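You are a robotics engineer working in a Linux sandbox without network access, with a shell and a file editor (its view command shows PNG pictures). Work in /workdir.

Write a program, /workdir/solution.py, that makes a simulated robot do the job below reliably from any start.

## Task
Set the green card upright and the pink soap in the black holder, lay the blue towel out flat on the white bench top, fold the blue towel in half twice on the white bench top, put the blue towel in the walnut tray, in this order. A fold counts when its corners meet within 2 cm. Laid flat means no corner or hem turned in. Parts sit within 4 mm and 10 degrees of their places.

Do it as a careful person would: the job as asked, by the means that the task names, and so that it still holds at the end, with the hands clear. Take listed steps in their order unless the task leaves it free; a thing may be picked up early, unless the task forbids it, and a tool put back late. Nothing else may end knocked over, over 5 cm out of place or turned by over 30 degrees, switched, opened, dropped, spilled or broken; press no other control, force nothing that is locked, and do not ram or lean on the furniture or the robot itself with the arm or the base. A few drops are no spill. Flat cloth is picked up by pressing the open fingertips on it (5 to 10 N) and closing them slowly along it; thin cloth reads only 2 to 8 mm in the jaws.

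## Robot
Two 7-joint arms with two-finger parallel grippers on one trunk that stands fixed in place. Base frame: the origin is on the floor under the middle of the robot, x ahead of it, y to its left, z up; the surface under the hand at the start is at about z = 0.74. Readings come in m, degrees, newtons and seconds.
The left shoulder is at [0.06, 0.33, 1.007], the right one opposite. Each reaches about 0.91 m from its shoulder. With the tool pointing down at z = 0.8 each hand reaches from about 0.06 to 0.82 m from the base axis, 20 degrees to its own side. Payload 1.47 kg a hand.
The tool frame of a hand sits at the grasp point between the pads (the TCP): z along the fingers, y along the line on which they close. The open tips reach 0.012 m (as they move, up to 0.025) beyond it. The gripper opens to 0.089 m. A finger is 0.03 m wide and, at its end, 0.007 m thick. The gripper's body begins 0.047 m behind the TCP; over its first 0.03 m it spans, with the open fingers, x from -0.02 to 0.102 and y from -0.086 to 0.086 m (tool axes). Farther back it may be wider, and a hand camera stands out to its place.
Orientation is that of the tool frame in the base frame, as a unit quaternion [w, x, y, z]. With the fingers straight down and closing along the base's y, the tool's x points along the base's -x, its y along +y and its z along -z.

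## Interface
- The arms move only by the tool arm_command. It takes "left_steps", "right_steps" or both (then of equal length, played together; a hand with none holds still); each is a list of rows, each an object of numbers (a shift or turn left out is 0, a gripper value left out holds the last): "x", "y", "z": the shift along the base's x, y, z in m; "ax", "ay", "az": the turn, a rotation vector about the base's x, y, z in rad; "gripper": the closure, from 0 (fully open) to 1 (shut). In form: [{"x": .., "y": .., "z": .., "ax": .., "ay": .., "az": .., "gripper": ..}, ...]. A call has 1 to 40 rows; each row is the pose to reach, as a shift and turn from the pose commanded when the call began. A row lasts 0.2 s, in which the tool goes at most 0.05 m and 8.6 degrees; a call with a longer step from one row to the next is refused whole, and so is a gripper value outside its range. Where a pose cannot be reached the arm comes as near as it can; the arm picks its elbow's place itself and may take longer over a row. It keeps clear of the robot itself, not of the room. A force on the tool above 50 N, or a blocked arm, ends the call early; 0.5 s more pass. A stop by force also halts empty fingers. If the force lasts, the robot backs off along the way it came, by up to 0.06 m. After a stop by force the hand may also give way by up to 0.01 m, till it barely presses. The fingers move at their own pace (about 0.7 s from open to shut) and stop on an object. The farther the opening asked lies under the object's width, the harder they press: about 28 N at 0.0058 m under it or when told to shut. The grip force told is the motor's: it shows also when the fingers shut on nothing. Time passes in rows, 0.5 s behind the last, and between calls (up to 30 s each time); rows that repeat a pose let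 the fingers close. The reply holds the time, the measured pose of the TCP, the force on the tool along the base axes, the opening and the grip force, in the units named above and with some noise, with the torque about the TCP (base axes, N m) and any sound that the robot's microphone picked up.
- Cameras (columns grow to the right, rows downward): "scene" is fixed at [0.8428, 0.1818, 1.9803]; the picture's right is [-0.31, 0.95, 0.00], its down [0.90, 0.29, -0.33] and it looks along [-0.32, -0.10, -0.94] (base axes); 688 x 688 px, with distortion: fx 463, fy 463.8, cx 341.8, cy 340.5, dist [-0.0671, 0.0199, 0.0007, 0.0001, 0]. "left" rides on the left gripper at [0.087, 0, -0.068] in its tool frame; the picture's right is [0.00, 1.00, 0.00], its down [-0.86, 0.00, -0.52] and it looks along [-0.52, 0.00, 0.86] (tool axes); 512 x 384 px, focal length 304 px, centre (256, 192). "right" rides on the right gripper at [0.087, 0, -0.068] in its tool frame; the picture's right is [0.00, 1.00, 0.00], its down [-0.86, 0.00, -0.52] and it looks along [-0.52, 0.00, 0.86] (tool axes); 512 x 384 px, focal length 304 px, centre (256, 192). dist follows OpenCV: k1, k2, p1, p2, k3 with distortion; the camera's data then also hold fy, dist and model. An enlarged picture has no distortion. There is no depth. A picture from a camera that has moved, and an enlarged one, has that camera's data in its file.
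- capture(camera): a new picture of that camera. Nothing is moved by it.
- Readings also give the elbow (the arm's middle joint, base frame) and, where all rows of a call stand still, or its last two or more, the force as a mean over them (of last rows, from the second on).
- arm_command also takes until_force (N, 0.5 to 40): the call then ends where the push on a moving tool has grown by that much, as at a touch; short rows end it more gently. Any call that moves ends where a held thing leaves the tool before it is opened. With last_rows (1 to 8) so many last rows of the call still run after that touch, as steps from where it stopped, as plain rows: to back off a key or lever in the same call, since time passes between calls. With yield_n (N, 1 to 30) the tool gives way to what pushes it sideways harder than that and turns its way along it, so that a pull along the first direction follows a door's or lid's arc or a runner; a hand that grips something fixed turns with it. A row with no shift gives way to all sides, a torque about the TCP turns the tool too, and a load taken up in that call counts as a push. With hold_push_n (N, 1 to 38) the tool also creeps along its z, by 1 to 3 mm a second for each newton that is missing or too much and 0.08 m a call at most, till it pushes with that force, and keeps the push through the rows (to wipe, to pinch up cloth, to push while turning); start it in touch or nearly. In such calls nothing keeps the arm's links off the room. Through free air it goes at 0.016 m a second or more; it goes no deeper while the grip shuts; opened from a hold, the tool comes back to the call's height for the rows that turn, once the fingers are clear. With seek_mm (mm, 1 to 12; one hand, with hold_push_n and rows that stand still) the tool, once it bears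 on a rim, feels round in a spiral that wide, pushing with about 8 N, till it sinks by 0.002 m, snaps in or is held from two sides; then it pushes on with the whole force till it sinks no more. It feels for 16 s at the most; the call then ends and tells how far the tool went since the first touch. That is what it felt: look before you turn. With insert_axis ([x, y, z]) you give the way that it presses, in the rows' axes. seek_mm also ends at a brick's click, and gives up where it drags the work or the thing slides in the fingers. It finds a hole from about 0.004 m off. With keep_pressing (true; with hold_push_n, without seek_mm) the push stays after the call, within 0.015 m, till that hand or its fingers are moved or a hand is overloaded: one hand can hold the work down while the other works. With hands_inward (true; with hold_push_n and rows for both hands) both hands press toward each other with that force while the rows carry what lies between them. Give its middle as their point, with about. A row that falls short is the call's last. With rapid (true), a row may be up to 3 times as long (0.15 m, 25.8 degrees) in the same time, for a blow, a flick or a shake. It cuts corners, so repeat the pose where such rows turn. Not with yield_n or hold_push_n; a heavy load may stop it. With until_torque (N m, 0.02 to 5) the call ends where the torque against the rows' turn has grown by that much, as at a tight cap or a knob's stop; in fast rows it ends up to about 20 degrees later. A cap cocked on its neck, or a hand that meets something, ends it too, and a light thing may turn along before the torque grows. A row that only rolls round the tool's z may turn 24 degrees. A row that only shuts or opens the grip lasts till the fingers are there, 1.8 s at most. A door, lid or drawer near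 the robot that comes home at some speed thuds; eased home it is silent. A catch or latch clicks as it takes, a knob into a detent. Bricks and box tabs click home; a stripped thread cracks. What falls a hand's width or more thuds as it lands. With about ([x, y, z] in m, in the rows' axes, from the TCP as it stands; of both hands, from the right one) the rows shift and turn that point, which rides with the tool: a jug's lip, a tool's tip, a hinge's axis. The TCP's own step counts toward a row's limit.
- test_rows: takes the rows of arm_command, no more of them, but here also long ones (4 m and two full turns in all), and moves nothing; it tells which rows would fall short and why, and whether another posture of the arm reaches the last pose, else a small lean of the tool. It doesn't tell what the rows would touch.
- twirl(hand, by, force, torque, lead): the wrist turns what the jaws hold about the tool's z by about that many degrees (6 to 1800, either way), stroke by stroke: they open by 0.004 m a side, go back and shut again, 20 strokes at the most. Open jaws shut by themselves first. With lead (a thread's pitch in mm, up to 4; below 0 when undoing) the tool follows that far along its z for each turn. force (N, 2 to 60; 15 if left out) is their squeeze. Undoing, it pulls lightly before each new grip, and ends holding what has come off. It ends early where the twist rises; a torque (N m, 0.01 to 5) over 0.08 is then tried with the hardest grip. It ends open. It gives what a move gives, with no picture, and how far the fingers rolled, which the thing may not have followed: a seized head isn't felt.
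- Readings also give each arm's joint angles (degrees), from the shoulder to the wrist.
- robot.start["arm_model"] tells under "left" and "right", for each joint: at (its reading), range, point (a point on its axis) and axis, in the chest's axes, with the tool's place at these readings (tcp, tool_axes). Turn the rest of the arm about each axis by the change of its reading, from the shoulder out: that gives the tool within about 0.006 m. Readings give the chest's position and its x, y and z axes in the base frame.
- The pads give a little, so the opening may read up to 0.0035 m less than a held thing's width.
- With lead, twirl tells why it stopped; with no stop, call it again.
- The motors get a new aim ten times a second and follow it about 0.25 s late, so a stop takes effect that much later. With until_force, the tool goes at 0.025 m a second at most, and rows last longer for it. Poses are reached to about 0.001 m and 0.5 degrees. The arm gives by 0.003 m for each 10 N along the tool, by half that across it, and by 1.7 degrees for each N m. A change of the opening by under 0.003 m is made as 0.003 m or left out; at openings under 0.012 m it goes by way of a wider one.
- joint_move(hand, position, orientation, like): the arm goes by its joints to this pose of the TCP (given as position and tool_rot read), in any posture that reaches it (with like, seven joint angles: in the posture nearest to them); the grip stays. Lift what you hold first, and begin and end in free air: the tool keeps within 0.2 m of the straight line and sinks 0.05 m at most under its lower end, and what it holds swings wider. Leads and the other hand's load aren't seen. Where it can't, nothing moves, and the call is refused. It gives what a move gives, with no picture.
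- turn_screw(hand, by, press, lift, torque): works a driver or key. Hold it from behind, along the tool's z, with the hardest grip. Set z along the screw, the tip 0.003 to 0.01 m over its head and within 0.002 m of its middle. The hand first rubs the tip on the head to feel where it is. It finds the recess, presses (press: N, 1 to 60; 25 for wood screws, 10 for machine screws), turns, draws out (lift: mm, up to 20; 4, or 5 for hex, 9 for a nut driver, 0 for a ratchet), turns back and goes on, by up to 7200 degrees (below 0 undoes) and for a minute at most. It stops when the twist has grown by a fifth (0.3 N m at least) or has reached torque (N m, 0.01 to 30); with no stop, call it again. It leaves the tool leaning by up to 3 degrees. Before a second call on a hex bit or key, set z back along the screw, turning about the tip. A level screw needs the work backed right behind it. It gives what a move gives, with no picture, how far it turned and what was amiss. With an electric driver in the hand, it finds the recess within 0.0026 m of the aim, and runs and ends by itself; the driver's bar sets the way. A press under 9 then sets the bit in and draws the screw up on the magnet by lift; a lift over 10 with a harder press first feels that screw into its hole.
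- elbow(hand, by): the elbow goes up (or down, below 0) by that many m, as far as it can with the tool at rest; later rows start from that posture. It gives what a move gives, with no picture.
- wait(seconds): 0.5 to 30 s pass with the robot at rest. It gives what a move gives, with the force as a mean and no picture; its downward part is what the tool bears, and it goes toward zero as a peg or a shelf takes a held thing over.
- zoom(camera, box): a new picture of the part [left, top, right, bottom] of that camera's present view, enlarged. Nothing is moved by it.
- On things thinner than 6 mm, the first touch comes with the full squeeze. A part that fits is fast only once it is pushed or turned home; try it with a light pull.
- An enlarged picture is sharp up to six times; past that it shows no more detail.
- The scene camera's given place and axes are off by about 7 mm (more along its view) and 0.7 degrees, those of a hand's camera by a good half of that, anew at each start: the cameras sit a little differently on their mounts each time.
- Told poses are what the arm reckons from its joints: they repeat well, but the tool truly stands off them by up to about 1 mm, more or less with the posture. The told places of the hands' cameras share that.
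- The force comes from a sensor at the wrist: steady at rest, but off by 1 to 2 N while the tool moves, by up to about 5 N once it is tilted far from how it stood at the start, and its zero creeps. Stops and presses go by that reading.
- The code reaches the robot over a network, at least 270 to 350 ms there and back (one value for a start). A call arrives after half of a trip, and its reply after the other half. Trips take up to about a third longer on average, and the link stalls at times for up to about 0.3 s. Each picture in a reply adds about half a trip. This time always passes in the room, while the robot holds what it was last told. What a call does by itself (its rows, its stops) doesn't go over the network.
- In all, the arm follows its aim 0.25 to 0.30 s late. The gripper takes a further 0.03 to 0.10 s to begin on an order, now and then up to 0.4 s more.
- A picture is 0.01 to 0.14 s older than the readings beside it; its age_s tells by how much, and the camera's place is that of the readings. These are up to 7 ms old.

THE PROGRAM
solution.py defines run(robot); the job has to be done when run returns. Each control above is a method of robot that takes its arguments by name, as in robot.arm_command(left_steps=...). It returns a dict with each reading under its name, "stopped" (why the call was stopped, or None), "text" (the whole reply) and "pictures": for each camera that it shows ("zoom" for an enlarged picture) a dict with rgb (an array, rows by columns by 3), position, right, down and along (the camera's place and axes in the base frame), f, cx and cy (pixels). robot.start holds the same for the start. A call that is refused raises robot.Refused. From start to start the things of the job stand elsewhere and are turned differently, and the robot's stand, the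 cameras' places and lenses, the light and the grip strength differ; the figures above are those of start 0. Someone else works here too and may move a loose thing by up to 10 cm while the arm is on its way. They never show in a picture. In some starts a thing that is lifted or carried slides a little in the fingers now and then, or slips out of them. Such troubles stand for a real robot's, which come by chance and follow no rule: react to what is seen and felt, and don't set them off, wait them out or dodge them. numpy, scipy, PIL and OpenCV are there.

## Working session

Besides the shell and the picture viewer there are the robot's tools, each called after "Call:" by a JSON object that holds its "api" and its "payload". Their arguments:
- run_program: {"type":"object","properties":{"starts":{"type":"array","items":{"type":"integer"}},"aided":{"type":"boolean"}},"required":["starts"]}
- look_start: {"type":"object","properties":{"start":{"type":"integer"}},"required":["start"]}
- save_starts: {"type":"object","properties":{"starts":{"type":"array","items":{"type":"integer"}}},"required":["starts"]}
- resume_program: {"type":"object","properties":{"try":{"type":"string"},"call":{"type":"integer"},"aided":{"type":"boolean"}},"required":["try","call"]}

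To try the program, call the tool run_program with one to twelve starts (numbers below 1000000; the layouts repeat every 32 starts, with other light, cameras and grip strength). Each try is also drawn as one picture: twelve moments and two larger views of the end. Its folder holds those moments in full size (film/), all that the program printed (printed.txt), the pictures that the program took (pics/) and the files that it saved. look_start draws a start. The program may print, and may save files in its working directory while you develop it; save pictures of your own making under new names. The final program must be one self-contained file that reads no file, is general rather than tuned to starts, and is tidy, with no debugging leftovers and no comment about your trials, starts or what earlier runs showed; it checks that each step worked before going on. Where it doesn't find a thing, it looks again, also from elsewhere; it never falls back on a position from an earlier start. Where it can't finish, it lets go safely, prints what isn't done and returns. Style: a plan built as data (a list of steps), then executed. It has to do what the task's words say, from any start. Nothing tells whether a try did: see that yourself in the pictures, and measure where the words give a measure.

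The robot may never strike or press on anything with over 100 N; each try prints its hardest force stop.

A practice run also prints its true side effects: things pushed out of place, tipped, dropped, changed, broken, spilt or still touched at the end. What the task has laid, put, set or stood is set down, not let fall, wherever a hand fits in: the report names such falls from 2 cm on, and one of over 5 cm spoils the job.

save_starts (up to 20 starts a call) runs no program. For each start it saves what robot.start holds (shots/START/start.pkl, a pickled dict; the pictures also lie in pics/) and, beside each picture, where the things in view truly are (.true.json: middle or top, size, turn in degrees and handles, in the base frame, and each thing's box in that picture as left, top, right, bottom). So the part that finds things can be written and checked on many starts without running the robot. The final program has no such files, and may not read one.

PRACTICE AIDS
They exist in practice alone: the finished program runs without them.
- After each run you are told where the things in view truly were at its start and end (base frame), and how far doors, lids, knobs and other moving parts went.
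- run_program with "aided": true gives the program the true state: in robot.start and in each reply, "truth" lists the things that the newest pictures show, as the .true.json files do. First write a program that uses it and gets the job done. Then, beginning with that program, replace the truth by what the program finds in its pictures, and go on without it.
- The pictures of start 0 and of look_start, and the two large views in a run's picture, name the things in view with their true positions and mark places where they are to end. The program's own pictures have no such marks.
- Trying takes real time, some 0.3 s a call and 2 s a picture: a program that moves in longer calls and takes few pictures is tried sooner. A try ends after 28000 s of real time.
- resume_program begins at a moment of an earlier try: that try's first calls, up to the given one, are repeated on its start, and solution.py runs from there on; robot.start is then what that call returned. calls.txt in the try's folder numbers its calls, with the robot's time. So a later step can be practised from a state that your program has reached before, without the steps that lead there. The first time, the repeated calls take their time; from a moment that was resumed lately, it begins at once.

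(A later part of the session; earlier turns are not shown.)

Call:
{"api": "run_program", "payload": {"starts": [160,162,163,164,166,167,168,170,171,173,175,176], "aided": true}}

```text
start 160: the program ran to its end; ended at 579 s after 252 calls; force stops 0; side effects: none; picture: runs/143_start160/film.png
truly, at the start (base frame, m): black holder middle [0.545, 0.366, 0.755], turned 51.0 degrees; green card middle [0.683, 0.277, 0.783], turned -99.0 degrees; pink soap middle [0.591, 0.164, 0.749], turned -106.0 degrees; blue towel middle [0.577, -0.051, 0.759], its own corners [[0.514, -0.07, 0.743], [0.627, -0.151, 0.743], [0.671, 0.107, 0.744], [0.453, -0.066, 0.753]], 33% lying open; white bench top top [0.729, -0.1, 0.74], turned -90.0 degrees; tray top [0.62, -0.424, 0.745], turned -72.0 degrees; walnut tray middle [0.62, -0.424, 0.752], turned -72.0 degrees
truly, at the end (base frame, m): black holder middle [0.545, 0.366, 0.755], turned 52.0 degrees; green card middle [0.52, 0.386, 0.791], turned -129.0 degrees; pink soap middle [0.56, 0.355, 0.765], turned -128.0 degrees; blue towel middle [0.534, -0.061, 0.767], its own corners [[0.571, -0.117, 0.743], [0.612, -0.02, 0.743], [0.64, -0.033, 0.743], [0.644, -0.06, 0.743]], 19% lying open; white bench top top [0.729, -0.1, 0.74], turned -90.0 degrees; tray top [0.62, -0.424, 0.745], turned -72.0 degrees; walnut tray middle [0.62, -0.424, 0.752], turned -72.0 degrees; cream card middle [0.724, 0.27, 0.783], turned -99.0 degrees; oak card rack middle [0.724, 0.27, 0.751], turned -99.0 degrees; red card middle [0.765, 0.264, 0.783], turned -99.0 degrees

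start 162: the program ran to its end; ended at 553 s after 260 calls; force stops 0; side effects: none; picture: runs/143_start162/film.png
truly, at the start (base frame, m): black holder middle [0.267, 0.375, 0.755], turned 178.0 degrees; green card middle [0.566, 0.242, 0.783], turned -87.0 degrees; pink soap middle [0.379, 0.397, 0.749], turned -124.0 degrees; blue towel middle [0.366, 0.051, 0.763], its own corners [[0.279, -0.007, 0.743], [0.441, -0.02, 0.743], [0.366, 0.184, 0.743], [0.297, -0.022, 0.766]], 27% lying open; white bench top top [0.529, 0.0, 0.74], turned -90.0 degrees; tray top [0.427, -0.377, 0.745], turned -92.0 degrees; cream card middle [0.608, 0.244, 0.783], turned -87.0 degrees; red card middle [0.65, 0.246, 0.783], turned -87.0 degrees; oak card rack middle [0.608, 0.244, 0.751], turned -87.0 degrees
truly, at the end (base frame, m): black holder middle [0.267, 0.377, 0.755], turned 179.0 degrees; green card middle [0.265, 0.346, 0.791], turned -1.0 degrees; pink soap middle [0.268, 0.396, 0.765], turned -1.0 degrees; blue towel middle [0.474, -0.208, 0.766], its own corners [[0.552, -0.269, 0.767], [0.542, -0.22, 0.759], [0.59, -0.237, 0.743], [0.542, -0.276, 0.748]], 22% lying open; white bench top top [0.529, 0.0, 0.74], turned -90.0 degrees; tray top [0.426, -0.343, 0.745], turned -97.0 degrees; walnut tray middle [0.426, -0.343, 0.752], turned -97.0 degrees

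start 163: the program ran to its end; ended at 610 s after 273 calls; force stops 0; side effects: none; picture: runs/143_start163/film.png
truly, at the start (base frame, m): black holder middle [0.313, 0.413, 0.755], turned -81.0 degrees; green card middle [0.54, 0.301, 0.783], turned -61.0 degrees; pink soap middle [0.234, 0.146, 0.749], turned -107.0 degrees; blue towel middle [0.361, 0.008, 0.759], its own corners [[0.292, -0.026, 0.743], [0.428, -0.079, 0.743], [0.383, 0.181, 0.744], [0.25, -0.053, 0.768]], 30% lying open; white bench top top [0.529, 0.0, 0.74], turned -90.0 degrees; tray top [0.513, -0.349, 0.745], turned -76.0 degrees; cream card middle [0.577, 0.321, 0.783], turned -61.0 degrees; red card middle [0.613, 0.341, 0.783], turned -61.0 degrees; oak card rack middle [0.577, 0.321, 0.751], turned -61.0 degrees; walnut tray middle [0.513, -0.349, 0.752], turned -76.0 degrees
truly, at the end (base frame, m): black holder middle [0.313, 0.413, 0.755], turned -81.0 degrees; green card middle [0.345, 0.417, 0.791], turned 100.0 degrees; pink soap middle [0.295, 0.41, 0.765], turned -80.0 degrees; blue towel middle [0.467, -0.127, 0.766], its own corners [[0.584, -0.11, 0.757], [0.497, -0.223, 0.777], [0.506, -0.167, 0.743], [0.576, -0.167, 0.768]], 19% lying open; white bench top top [0.529, 0.0, 0.74], turned -90.0 degrees; tray top [0.513, -0.349, 0.745], turned -76.0 degrees; walnut tray middle [0.513, -0.349, 0.752], turned -76.0 degrees; cream card middle [0.577, 0.322, 0.783], turned -61.0 degrees; red card middle [0.614, 0.342, 0.783], turned -61.0 degrees; oak card rack middle [0.577, 0.322, 0.751], turned -61.0 degrees

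start 164: the program ran to its end; ended at 526 s after 247 calls; force stops 0; side effects: none; picture: runs/143_start164/film.png
truly, at the start (base frame, m): black holder middle [0.35, 0.365, 0.755], turned -153.0 degrees; green card middle [0.486, 0.259, 0.783], turned -98.0 degrees; pink soap middle [0.306, 0.221, 0.749], turned 26.0 degrees; blue towel middle [0.392, -0.006, 0.76], its own corners [[0.325, -0.021, 0.744], [0.435, -0.109, 0.743], [0.494, 0.117, 0.743], [0.263, 0.015, 0.752]], 31% lying open; white bench top top [0.579, -0.05, 0.74], turned -90.0 degrees; tray top [0.445, -0.401, 0.745], turned -100.0 degrees; cream card middle [0.527, 0.253, 0.783], turned -98.0 degrees; red card middle [0.569, 0.247, 0.783], turned -98.0 degrees; oak card rack middle [0.527, 0.253, 0.751], turned -98.0 degrees
truly, at the end (base frame, m): black holder middle [0.35, 0.365, 0.755], turned -154.0 degrees; green card middle [0.366, 0.337, 0.791], turned 26.0 degrees; pink soap middle [0.341, 0.381, 0.765], turned -154.0 degrees; blue towel middle [0.462, -0.206, 0.764], its own corners [[0.561, -0.224, 0.754], [0.565, -0.227, 0.77], [0.582, -0.203, 0.771], [0.572, -0.22, 0.762]], 19% lying open; white bench top top [0.579, -0.05, 0.74], turned -90.0 degrees; tray top [0.445, -0.401, 0.745], turned -100.0 degrees; walnut tray middle [0.445, -0.401, 0.752], turned -100.0 degrees; cream card middle [0.527, 0.253, 0.783], turned -98.0 degrees; oak card rack middle [0.527, 0.253, 0.751], turned -98.0 degrees
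trouble: an arm fell short

start 166: the program ran to its end; ended at 527 s after 244 calls; force stops 0; side effects: none; picture: runs/143_start166/film.png
truly, at the start (base frame, m): black holder middle [0.438, 0.737, 0.755], turned -2.0 degrees; green card middle [0.573, 0.628, 0.783], turned -68.0 degrees; pink soap middle [0.443, 0.549, 0.749], turned 114.0 degrees; blue towel middle [0.423, 0.304, 0.759], its own corners [[0.36, 0.277, 0.743], [0.473, 0.202, 0.743], [0.539, 0.447, 0.743], [0.292, 0.318, 0.764]], 32% lying open; white bench top top [0.629, 0.25, 0.74], turned -90.0 degrees; tray top [0.485, -0.129, 0.745], turned -101.0 degrees; cream card middle [0.612, 0.643, 0.783], turned -68.0 degrees; walnut tray middle [0.485, -0.129, 0.752], turned -101.0 degrees; oak card rack middle [0.612, 0.643, 0.751], turned -68.0 degrees; red card middle [0.65, 0.659, 0.783], turned -68.0 degrees
truly, at the end (base frame, m): black holder middle [0.438, 0.737, 0.755], turned -2.0 degrees; green card middle [0.437, 0.767, 0.791], turned 178.0 degrees; pink soap middle [0.438, 0.72, 0.765], turned -2.0 degrees; blue towel middle [0.508, 0.037, 0.767], its own corners [[0.61, -0.019, 0.752], [0.61, -0.01, 0.769], [0.608, -0.006, 0.776], [0.611, -0.016, 0.746]], 16% lying open; white bench top top [0.629, 0.25, 0.74], turned -90.0 degrees; tray top [0.485, -0.129, 0.745], turned -101.0 degrees; walnut tray middle [0.485, -0.129, 0.752], turned -101.0 degrees

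start 167: the program ran to its end; ended at 451 s after 207 calls; force stops 0; side effects: none; picture: runs/143_start167/film.png
truly, at the start (base frame, m): black holder middle [0.449, 0.642, 0.755], turned 11.0 degrees; green card middle [0.66, 0.514, 0.783], turned -78.0 degrees; pink soap middle [0.52, 0.536, 0.749], turned -6.0 degrees; blue towel middle [0.525, 0.279, 0.759], its own corners [[0.45, 0.236, 0.743], [0.598, 0.197, 0.743], [0.585, 0.445, 0.744], [0.405, 0.23, 0.757]], 31% lying open; white bench top top [0.629, 0.25, 0.74], turned -90.0 degrees; tray top [0.514, -0.017, 0.745], turned -96.0 degrees; walnut tray middle [0.514, -0.017, 0.752], turned -96.0 degrees
truly, at the end (base frame, m): black holder middle [0.449, 0.642, 0.755], turned 11.0 degrees; green card middle [0.443, 0.674, 0.791], turned -168.0 degrees; pink soap middle [0.453, 0.624, 0.765], turned -168.0 degrees; blue towel middle [0.522, 0.304, 0.762], its own corners [[0.547, 0.405, 0.743], [0.596, 0.334, 0.743], [0.6, 0.326, 0.747], [0.57, 0.411, 0.745]], 23% lying open; white bench top top [0.629, 0.25, 0.74], turned -90.0 degrees; tray top [0.514, -0.017, 0.745], turned -96.0 degrees; cream card middle [0.701, 0.523, 0.783], turned -78.0 degrees; oak card rack middle [0.701, 0.523, 0.751], turned -78.0 degrees; walnut tray middle [0.514, -0.017, 0.752], turned -96.0 degrees; red card middle [0.742, 0.532, 0.783], turned -78.0 degrees

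start 168: the program ran to its end; ended at 501 s after 219 calls; force stops 0; side effects: none; picture: runs/143_start168/film.png
truly, at the start (base frame, m): black holder middle [0.326, 0.091, 0.755], turned -164.0 degrees; green card middle [0.62, 0.163, 0.783], turned -112.0 degrees; pink soap middle [0.343, 0.241, 0.749], turned -42.0 degrees; blue towel middle [0.399, -0.127, 0.76], its own corners [[0.321, -0.125, 0.744], [0.418, -0.237, 0.743], [0.548, -0.019, 0.743], [0.27, -0.084, 0.75]], 33% lying open; white bench top top [0.579, -0.15, 0.74], turned -90.0 degrees; tray top [0.468, -0.366, 0.745], turned -74.0 degrees; walnut tray middle [0.468, -0.366, 0.752], turned -74.0 degrees
truly, at the end (base frame, m): black holder middle [0.326, 0.091, 0.755], turned -164.0 degrees; green card middle [0.334, 0.062, 0.791], turned -164.0 degrees; pink soap middle [0.321, 0.108, 0.765], turned 16.0 degrees; blue towel middle [0.651, -0.093, 0.746], its own corners [[0.746, 0.062, 0.752], [0.773, -0.229, 0.752], [0.769, -0.232, 0.746], [0.743, 0.062, 0.743]], 52% lying open; white bench top top [0.579, -0.15, 0.74], turned -90.0 degrees; tray top [0.478, -0.399, 0.745], turned -74.0 degrees; walnut tray middle [0.478, -0.399, 0.752], turned -74.0 degrees

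start 170: the program ran to its end; ended at 501 s after 211 calls; force stops 0; side effects: gt towel is still touched; picture: runs/143_start170/film.png
truly, at the start (base frame, m): black holder middle [0.339, 0.468, 0.755], turned 61.0 degrees; green card middle [0.531, 0.525, 0.783], turned -64.0 degrees; pink soap middle [0.423, 0.604, 0.749], turned 17.0 degrees; blue towel middle [0.423, 0.202, 0.761], its own corners [[0.353, 0.198, 0.743], [0.456, 0.102, 0.743], [0.519, 0.346, 0.744], [0.304, 0.182, 0.767]], 29% lying open; white bench top top [0.579, 0.2, 0.74], turned -90.0 degrees; tray top [0.475, -0.134, 0.745], turned -87.0 degrees; walnut tray middle [0.475, -0.134, 0.752], turned -87.0 degrees
truly, at the end (base frame, m): black holder middle [0.339, 0.468, 0.755], turned 61.0 degrees; green card middle [0.31, 0.484, 0.791], turned 61.0 degrees; pink soap middle [0.356, 0.459, 0.765], turned -119.0 degrees; blue towel middle [0.244, 0.213, 1.089], its own corners [[0.224, 0.062, 1.2], [0.2, 0.092, 0.942], [0.265, 0.388, 1.141], [0.248, 0.35, 1.204]], 22% lying open; white bench top top [0.579, 0.2, 0.74], turned -90.0 degrees; tray top [0.478, -0.134, 0.745], turned -87.0 degrees
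trouble: no short hem of the towel could be taken

start 171: the program ran to its end; ended at 567 s after 258 calls; force stops 0; side effects: none; picture: runs/143_start171/film.png
truly, at the start (base frame, m): black holder middle [0.5, 0.303, 0.755], turned 132.0 degrees; green card middle [0.725, 0.162, 0.783], turned -106.0 degrees; pink soap middle [0.482, 0.054, 0.749], turned -93.0 degrees; blue towel middle [0.564, -0.174, 0.76], its own corners [[0.49, -0.197, 0.743], [0.616, -0.27, 0.743], [0.649, -0.025, 0.743], [0.434, -0.176, 0.749]], 30% lying open; white bench top top [0.729, -0.2, 0.74], turned -90.0 degrees; tray top [0.576, -0.474, 0.745], turned -88.0 degrees; walnut tray middle [0.576, -0.474, 0.752], turned -88.0 degrees
truly, at the end (base frame, m): black holder middle [0.5, 0.303, 0.755], turned 132.0 degrees; green card middle [0.475, 0.282, 0.791], turned 133.0 degrees; pink soap middle [0.514, 0.315, 0.765], turned -48.0 degrees; blue towel middle [0.485, -0.284, 0.764], its own corners [[0.57, -0.304, 0.743], [0.549, -0.283, 0.742], [0.567, -0.244, 0.743], [0.576, -0.328, 0.743]], 19% lying open; white bench top top [0.729, -0.2, 0.74], turned -90.0 degrees; tray top [0.576, -0.474, 0.745], turned -88.0 degrees; walnut tray middle [0.576, -0.474, 0.752], turned -88.0 degrees

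start 173: the program ran to its end; ended at 557 s after 255 calls; force stops 0; side effects: none; picture: runs/143_start173/film.png
truly, at the start (base frame, m): black holder middle [0.468, 0.412, 0.755], turned 133.0 degrees; green card middle [0.614, 0.359, 0.783], turned -104.0 degrees; pink soap middle [0.627, 0.192, 0.749], turned 152.0 degrees; blue towel middle [0.508, -0.03, 0.76], its own corners [[0.432, -0.082, 0.743], [0.585, -0.103, 0.743], [0.542, 0.141, 0.744], [0.403, -0.098, 0.771]], 29% lying open; white bench top top [0.679, -0.05, 0.74], turned -90.0 degrees; tray top [0.645, -0.437, 0.745], turned -86.0 degrees
truly, at the end (base frame, m): black holder middle [0.468, 0.412, 0.755], turned 133.0 degrees; green card middle [0.445, 0.392, 0.791], turned 133.0 degrees; pink soap middle [0.481, 0.425, 0.765], turned -47.0 degrees; blue towel middle [0.508, -0.134, 0.764], its own corners [[0.606, -0.127, 0.755], [0.6, -0.124, 0.752], [0.625, -0.181, 0.777], [0.604, -0.133, 0.763]], 20% lying open; white bench top top [0.679, -0.05, 0.74], turned -90.0 degrees; tray top [0.645, -0.437, 0.745], turned -86.0 degrees; walnut tray middle [0.645, -0.437, 0.752], turned -86.0 degrees
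trouble: the pink soap is not in the hand

start 175: the program ran to its end; ended at 488 s after 239 calls; force stops 0; side effects: none; picture: runs/143_start175/film.png
truly, at the start (base frame, m): black holder middle [0.345, 0.397, 0.755], turned 141.0 degrees; green card middle [0.589, 0.218, 0.783], turned -63.0 degrees; pink soap middle [0.436, 0.248, 0.749], turned -141.0 degrees; blue towel middle [0.459, -0.059, 0.758], its own corners [[0.389, -0.075, 0.743], [0.501, -0.161, 0.743], [0.582, 0.084, 0.744], [0.327, -0.037, 0.751]], 34% lying open; white bench top top [0.579, -0.05, 0.74], turned -90.0 degrees; tray top [0.525, -0.443, 0.745], turned -76.0 degrees; cream card middle [0.626, 0.237, 0.783], turned -63.0 degrees; red card middle [0.664, 0.256, 0.783], turned -63.0 degrees; oak card rack middle [0.626, 0.237, 0.751], turned -63.0 degrees
truly, at the end (base frame, m): black holder middle [0.345, 0.397, 0.755], turned 141.0 degrees; green card middle [0.325, 0.371, 0.791], turned -38.0 degrees; pink soap middle [0.357, 0.411, 0.765], turned -39.0 degrees; blue towel middle [0.437, -0.239, 0.76], its own corners [[0.527, -0.204, 0.749], [0.521, -0.316, 0.765], [0.506, -0.314, 0.76], [0.498, -0.165, 0.743]], 24% lying open; white bench top top [0.579, -0.05, 0.74], turned -90.0 degrees; tray top [0.525, -0.443, 0.745], turned -76.0 degrees; walnut tray middle [0.525, -0.443, 0.752], turned -76.0 degrees
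trouble: stopped in row 4 (right hand): the arm was blocked (arm near the robot's body); the commanded pose is now the measured one

start 176: the program ran to its end; ended at 487 s after 226 calls; force stops 0; side effects: none; picture: runs/143_start176/film.png
truly, at the start (base frame, m): black holder middle [0.589, 0.398, 0.755], turned -166.0 degrees; green card middle [0.752, 0.273, 0.783], turned -102.0 degrees; pink soap middle [0.624, 0.203, 0.749], turned -42.0 degrees; blue towel middle [0.626, -0.068, 0.76], its own corners [[0.557, -0.059, 0.743], [0.639, -0.168, 0.743], [0.766, 0.034, 0.743], [0.505, -0.025, 0.762]], 30% lying open; white bench top top [0.729, -0.1, 0.74], turned -90.0 degrees; tray top [0.63, -0.352, 0.745], turned -77.0 degrees; walnut tray middle [0.63, -0.352, 0.752], turned -77.0 degrees
truly, at the end (base frame, m): black holder middle [0.589, 0.398, 0.755], turned -166.0 degrees; green card middle [0.596, 0.366, 0.791], turned -166.0 degrees; pink soap middle [0.585, 0.415, 0.765], turned 14.0 degrees; blue towel middle [0.555, -0.192, 0.765], its own corners [[0.581, -0.18, 0.743], [0.595, -0.242, 0.742], [0.612, -0.272, 0.768], [0.613, -0.148, 0.743]], 20% lying open; white bench top top [0.729, -0.1, 0.74], turned -90.0 degrees; tray top [0.63, -0.352, 0.745], turned -77.0 degrees; walnut tray middle [0.63, -0.352, 0.752], turned -77.0 degrees
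```

```bash
cd /workdir; for d in runs/143_*; do echo == $d; grep "EXP\|TROUBLE" $d/log.txt | cut -c1-190; done
```

```text
== runs/143_start160
EXP0 [[8, -2], [-1, 6], [-3, -15]]
EXP 0 z92 l-38 e-10 s3 r | [[8, -2], [-1, 6], [-3, -15]] [[8, -3], [-2, 17], [-2, 0]] | sum 19 14 d [[0, -1], [-1, 11], [1, 15]]
EXP 1 z110 l-52 e-10 s0 r | [[8, -3], [-2, 17], [-2, 0]] [[49, 1], [35, 77], [2, 97]] | sum 14 -19 d [[41, 4], [37, 60], [4, 97]]
EXP 2 z92 l-52 e-10 s0 r | [[49, 1], [35, 77], [2, 97]] [[102, 14], [92, 89], [66, 114]] | sum -19 -11 d [[53, 13], [57, 12], [64, 17]]
EXP 3 z110 l-38 e-10 s0 r | [[102, 14], [92, 89], [66, 114]] [[85, 37], [88, 64], [64, 84]] | sum -11 17 d [[-17, 23], [-4, -25], [-2, -30]]
EXPT z92 l-38 e-10 s0 the towel's crease is not where it was
EXPT z130 l-45 e-10 s0 the towel's crease is not where it was
== runs/143_start162
EXP0 [[2, -2], [-6, 3], [0, -34]]
EXP 0 z92 l-38 e-10 s0 r | [[2, -2], [-6, 3], [0, -34]] [[-2, -6], [-9, 1], [0, -32]] | sum 35 27 d [[-4, -4], [-3, -2], [0, 2]]
EXP 1 z110 l-38 e-10 s0 r | [[-2, -6], [-9, 1], [0, -32]] [[3, -5], [-4, 1], [25, -20]] | sum 27 16 d [[5, 1], [5, 0], [25, 12]]
EXP 2 z92 l-52 e-10 s0 r | [[3, -5], [-4, 1], [25, -20]] [[4, -4], [3, 0], [35, -17]] | sum 16 13 d [[1, 1], [7, -1], [10, 3]]
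EXP 3 z110 l-52 e-10 s0 r | [[4, -4], [3, 0], [35, -17]] [[6, -2], [-4, 50], [23, 66]] | sum 13 -18 d [[2, 2], [-7, 50], [-12, 83]]
EXP 4 z92 l-38 e-10 s3 r | [[6, -2], [-4, 50], [23, 66]] [[16, 3], [11, 47], [56, 58]] | sum -18 -8 d [[10, 5], [15, -3], [33, -8]]
EXP 5 z130 l-45 e-10 s0 r | [[16, 3], [11, 47], [56, 58]] [[9, 9], [-9, 55], [41, 46]] | sum -8 18 d [[-7, 6], [-20, 8], [-15, -12]]
== runs/143_start163
EXP0 [[-2, -1], [-3, 1], [-1, -17]]
EXP 0 z110 l-38 e-10 s0 r | [[-2, -1], [-3, 1], [-1, -17]] [[-40, 23], [-63, 42], [-85, 69]] | sum 17 -4 d [[-38, 24], [-60, 41], [-84, 86]]
EXP 1 z92 l-52 e-10 s0 l | [[-40, 23], [-63, 42], [-85, 69]] [[40, 100], [24, 126], [-51, 168]] | sum -4 58 d [[80, 77], [87, 84], [34, 99]]
EXP 2 z110 l-52 e-10 s0 l | [[40, 100], [24, 126], [-51, 168]] [[-6, 106], [-25, 112], [-123, 130]] | sum 58 88 d [[-46, 6], [-49, -14], [-72, -38]]
EXP 3 z92 l-38 e-10 s3 r | [[-6, 106], [-25, 112], [-123, 130]] [[12, 93], [-28, 61], [-123, 105]] | sum 88 49 d [[18, -13], [-3, -51], [0, -25]]
EXP 4 z130 l-45 e-10 s0 r | [[12, 93], [-28, 61], [-123, 105]] [[14, 67], [-24, 4], [-87, -26]] | sum 49 97 d [[2, -26], [4, -57], [36, -131]]
EXP 5 z92 l-38 e-10 s0 r | [[14, 67], [-24, 4], [-87, -26]] [[-18, 55], [-46, -85], [-63, -31]] | sum 97 1 d [[-32, -12], [-22, -89], [24, -5]]
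== runs/143_start164
TROUBLE an arm fell short
EXP0 [[1, -3], [-6, 6], [-5, -16]]
EXP 0 z92 l-52 e-10 s0 r | [[1, -3], [-6, 6], [-5, -16]] [[3, 1], [-4, 10], [-5, 0]] | sum 19 11 d [[2, 4], [2, 4], [0, 16]]
EXP 1 z110 l-52 e-10 s0 l | [[3, 1], [-4, 10], [-5, 0]] [[18, -12], [8, 5], [9, 32]] | sum 11 -39 d [[15, -13], [12, -5], [14, 32]]
EXP 2 z92 l-38 e-10 s3 r | [[18, -12], [8, 5], [9, 32]] [[26, -15], [18, -5], [9, 8]] | sum -39 -28 d [[8, -3], [10, -10], [0, -24]]
EXP 3 z130 l-45 e-10 s0 r | [[26, -15], [18, -5], [9, 8]] [[35, 32], [27, 32], [19, 39]] | sum -28 25 d [[9, 47], [9, 37], [10, 31]]
EXP 4 z92 l-38 e-10 s0 r | [[35, 32], [27, 32], [19, 39]] [[15, 27], [11, 20], [4, 3]] | sum 25 44 d [[-20, -5], [-16, -12], [-15, -36]]
EXP 5 z110 l-38 e-10 s0 r | [[15, 27], [11, 20], [4, 3]] [[21, 21], [8, 6], [-3, 4]] | sum 44 23 d [[6, -6], [-3, -14], [-7, 1]]
== runs/143_start166
EXP0 [[2, -1], [-4, 7], [-7, -13]]
EXP 0 z92 l-38 e-10 s3 l | [[2, -1], [-4, 7], [-7, -13]] [[2, 0], [-4, 8], [-2, -8]] | sum 19 16 d [[0, 1], [0, 1], [5, 5]]
EXP 1 z130 l-45 e-10 s0 l | [[2, 0], [-4, 8], [-2, -8]] [[20, -2], [20, 7], [36, -1]] | sum 16 6 d [[18, -2], [24, -1], [38, 7]]
EXP 2 z92 l-38 e-10 s0 l | [[20, -2], [20, 7], [36, -1]] [[17, 5], [15, 28], [31, 27]] | sum 6 6 d [[-3, 7], [-5, 21], [-5, 28]]
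EXP 3 z110 l-38 e-10 s0 l | [[17, 5], [15, 28], [31, 27]] [[6, 12], [11, 37], [12, 49]] | sum 6 0 d [[-11, 7], [-4, 9], [-19, 22]]
EXP 4 z92 l-52 e-10 s0 l | [[6, 12], [11, 37], [12, 49]] [[5, 7], [9, 5], [11, 12]] | sum 0 0 d [[-1, -5], [-2, -32], [-1, -37]]
EXP 5 z110 l-52 e-10 s0 l | [[5, 7], [9, 5], [11, 12]] [[3, -4], [4, -12], [5, -9]] | sum 0 -7 d [[-2, -11], [-5, -17], [-6, -21]]
== runs/143_start167
EXP0 [[0, 0], [-8, 8], [-9, -12]]
EXP 0 z130 l-45 e-10 s0 l | [[0, 0], [-8, 8], [-9, -12]] [[-10, 8], [-65, 45], [-46, 52]] | sum 20 1 d [[-10, 8], [-57, 37], [-37, 64]]
EXP 1 z92 l-38 e-10 s0 l | [[-10, 8], [-65, 45], [-46, 52]] [[-3, 8], [-46, 83], [-22, 87]] | sum 1 4 d [[7, 0], [19, 38], [24, 35]]
EXPT z110 l-38 e-10 s0 the towel's crease is not where it was
EXPT z92 l-52 e-10 s0 the towel's crease is not where it was
EXPT z110 l-52 e-10 s0 the towel's crease is not where it was
EXPT z92 l-38 e-10 s3 the towel's crease is not where it was
== runs/143_start168
== runs/143_start170
TROUBLE no short hem of the towel could be taken
== runs/143_start171
EXP0 [[1, 2], [-1, 6], [0, -15]]
EXP 0 z110 l-52 e-10 s0 r | [[1, 2], [-1, 6], [0, -15]] [[7, 5], [2, 13], [15, 2]] | sum 23 16 d [[6, 3], [3, 7], [15, 17]]
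EXP 1 z92 l-52 e-10 s0 r | [[7, 5], [2, 13], [15, 2]] [[36, 3], [37, 10], [44, -9]] | sum 16 22 d [[29, -2], [35, -3], [29, -11]]
EXP 2 z110 l-38 e-10 s0 r | [[36, 3], [37, 10], [44, -9]] [[40, 16], [52, 32], [65, 15]] | sum 22 33 d [[4, 13], [15, 22], [21, 24]]
EXP 3 z92 l-38 e-10 s0 r | [[40, 16], [52, 32], [65, 15]] [[38, 35], [55, 57], [67, 38]] | sum 33 54 d [[-2, 19], [3, 25], [2, 23]]
EXP 4 z130 l-45 e-10 s0 r | [[38, 35], [55, 57], [67, 38]] [[11, 62], [10, 100], [36, 113]] | sum 54 49 d [[-27, 27], [-45, 43], [-31, 75]]
EXP 5 z92 l-38 e-10 s3 r | [[11, 62], [10, 100], [36, 113]] [[-16, 19], [-45, 27], [-47, 70]] | sum 49 -24 d [[-27, -43], [-55, -73], [-83, -43]]
== runs/143_start173
TROUBLE the pink soap is not in the hand
EXP0 [[2, 1], [-8, 8], [-5, -12]]
EXP 0 z130 l-45 e-10 s0 l | [[2, 1], [-8, 8], [-5, -12]] [[22, -11], [8, 13], [-39, 101]] | sum 21 -99 d [[20, -12], [16, 5], [-34, 113]]
EXP 1 z92 l-38 e-10 s3 r | [[22, -11], [8, 13], [-39, 101]] [[16, 1], [16, 8], [-50, 123]] | sum -99 -114 d [[-6, 12], [8, -5], [-11, 22]]
EXP 2 z110 l-52 e-10 s0 l | [[16, 1], [16, 8], [-50, 123]] [[8, 11], [1, 16], [-40, 1]] | sum -114 26 d [[-8, 10], [-15, 8], [10, -122]]
EXP 3 z92 l-52 e-10 s0 r | [[8, 11], [1, 16], [-40, 1]] [[10, 7], [9, 14], [12, -9]] | sum 26 30 d [[2, -4], [8, -2], [52, -10]]
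EXP 4 z110 l-38 e-10 s0 r | [[10, 7], [9, 14], [12, -9]] [[8, 9], [8, 14], [15, -21]] | sum 30 44 d [[-2, 2], [-1, 0], [3, -12]]
EXP 5 z92 l-38 e-10 s0 r | [[8, 9], [8, 14], [15, -21]] [[3, 5], [-2, 10], [10, -51]] | sum 44 66 d [[-5, -4], [-10, -4], [-5, -30]]
== runs/143_start175
TROUBLE stopped in row 4 (right hand): the arm was blocked (arm near the robot's body); the commanded pose is now the measured one
EXP0 [[1, -4], [-5, 5], [-1, -17]]
EXP 0 z110 l-38 e-10 s0 r | [[1, -4], [-5, 5], [-1, -17]] [[2, -2], [1, 12], [-1, 2]] | sum 18 8 d [[1, 2], [6, 7], [0, 19]]
EXP 1 z92 l-52 e-10 s0 r | [[2, -2], [1, 12], [-1, 2]] [[6, 10], [5, 34], [9, 45]] | sum 8 -1 d [[4, 12], [4, 22], [10, 43]]
EXP 2 z110 l-52 e-10 s0 r | [[6, 10], [5, 34], [9, 45]] [[-7, 16], [2, 71], [-18, 101]] | sum -1 -14 d [[-13, 6], [-3, 37], [-27, 56]]
EXP 3 z92 l-38 e-10 s3 r | [[-7, 16], [2, 71], [-18, 101]] [[8, 23], [22, 37], [-3, 9]] | sum -14 51 d [[15, 7], [20, -34], [15, -92]]
EXP 4 z130 l-45 e-10 s0 r | [[8, 23], [22, 37], [-3, 9]] [[12, 26], [12, 18], [-35, -35]] | sum 51 79 d [[4, 3], [-10, -19], [-32, -44]]
EXP 5 z92 l-38 e-10 s0 r | [[12, 26], [12, 18], [-35, -35]] [[46, -15], [106, -110], [93, -117]] | sum 79 -8 d [[34, -41], [94, -128], [128, -82]]
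== runs/143_start176
EXP0 [[4, -1], [-4, 8], [-4, -30]]
EXP 0 z92 l-52 e-10 s0 l | [[4, -1], [-4, 8], [-4, -30]] [[4, 0], [-5, 11], [-2, -23]] | sum 37 34 d [[0, 1], [-1, 3], [2, 7]]
EXP 1 z110 l-52 e-10 s0 l | [[4, 0], [-5, 11], [-2, -23]] [[4, 4], [2, 12], [15, -11]] | sum 34 27 d [[0, 4], [7, 1], [17, 12]]
EXP 2 z92 l-38 e-10 s3 r | [[4, 4], [2, 12], [15, -11]] [[5, 4], [6, 13], [23, -11]] | sum 27 28 d [[1, 0], [4, 1], [8, 0]]
EXP 3 z130 l-45 e-10 s0 r | [[5, 4], [6, 13], [23, -11]] [[4, 18], [8, 38], [38, 34]] | sum 28 22 d [[-1, 14], [2, 25], [15, 45]]
EXP 4 z92 l-38 e-10 s0 r | [[4, 18], [8, 38], [38, 34]] [[0, 37], [14, 79], [52, 86]] | sum 22 30 d [[-4, 19], [6, 41], [14, 52]]
EXP 5 z110 l-38 e-10 s0 r | [[0, 37], [14, 79], [52, 86]] [[-3, 34], [10, 97], [53, 112]] | sum 30 19 d [[-3, -3], [-4, 18], [1, 26]]
```

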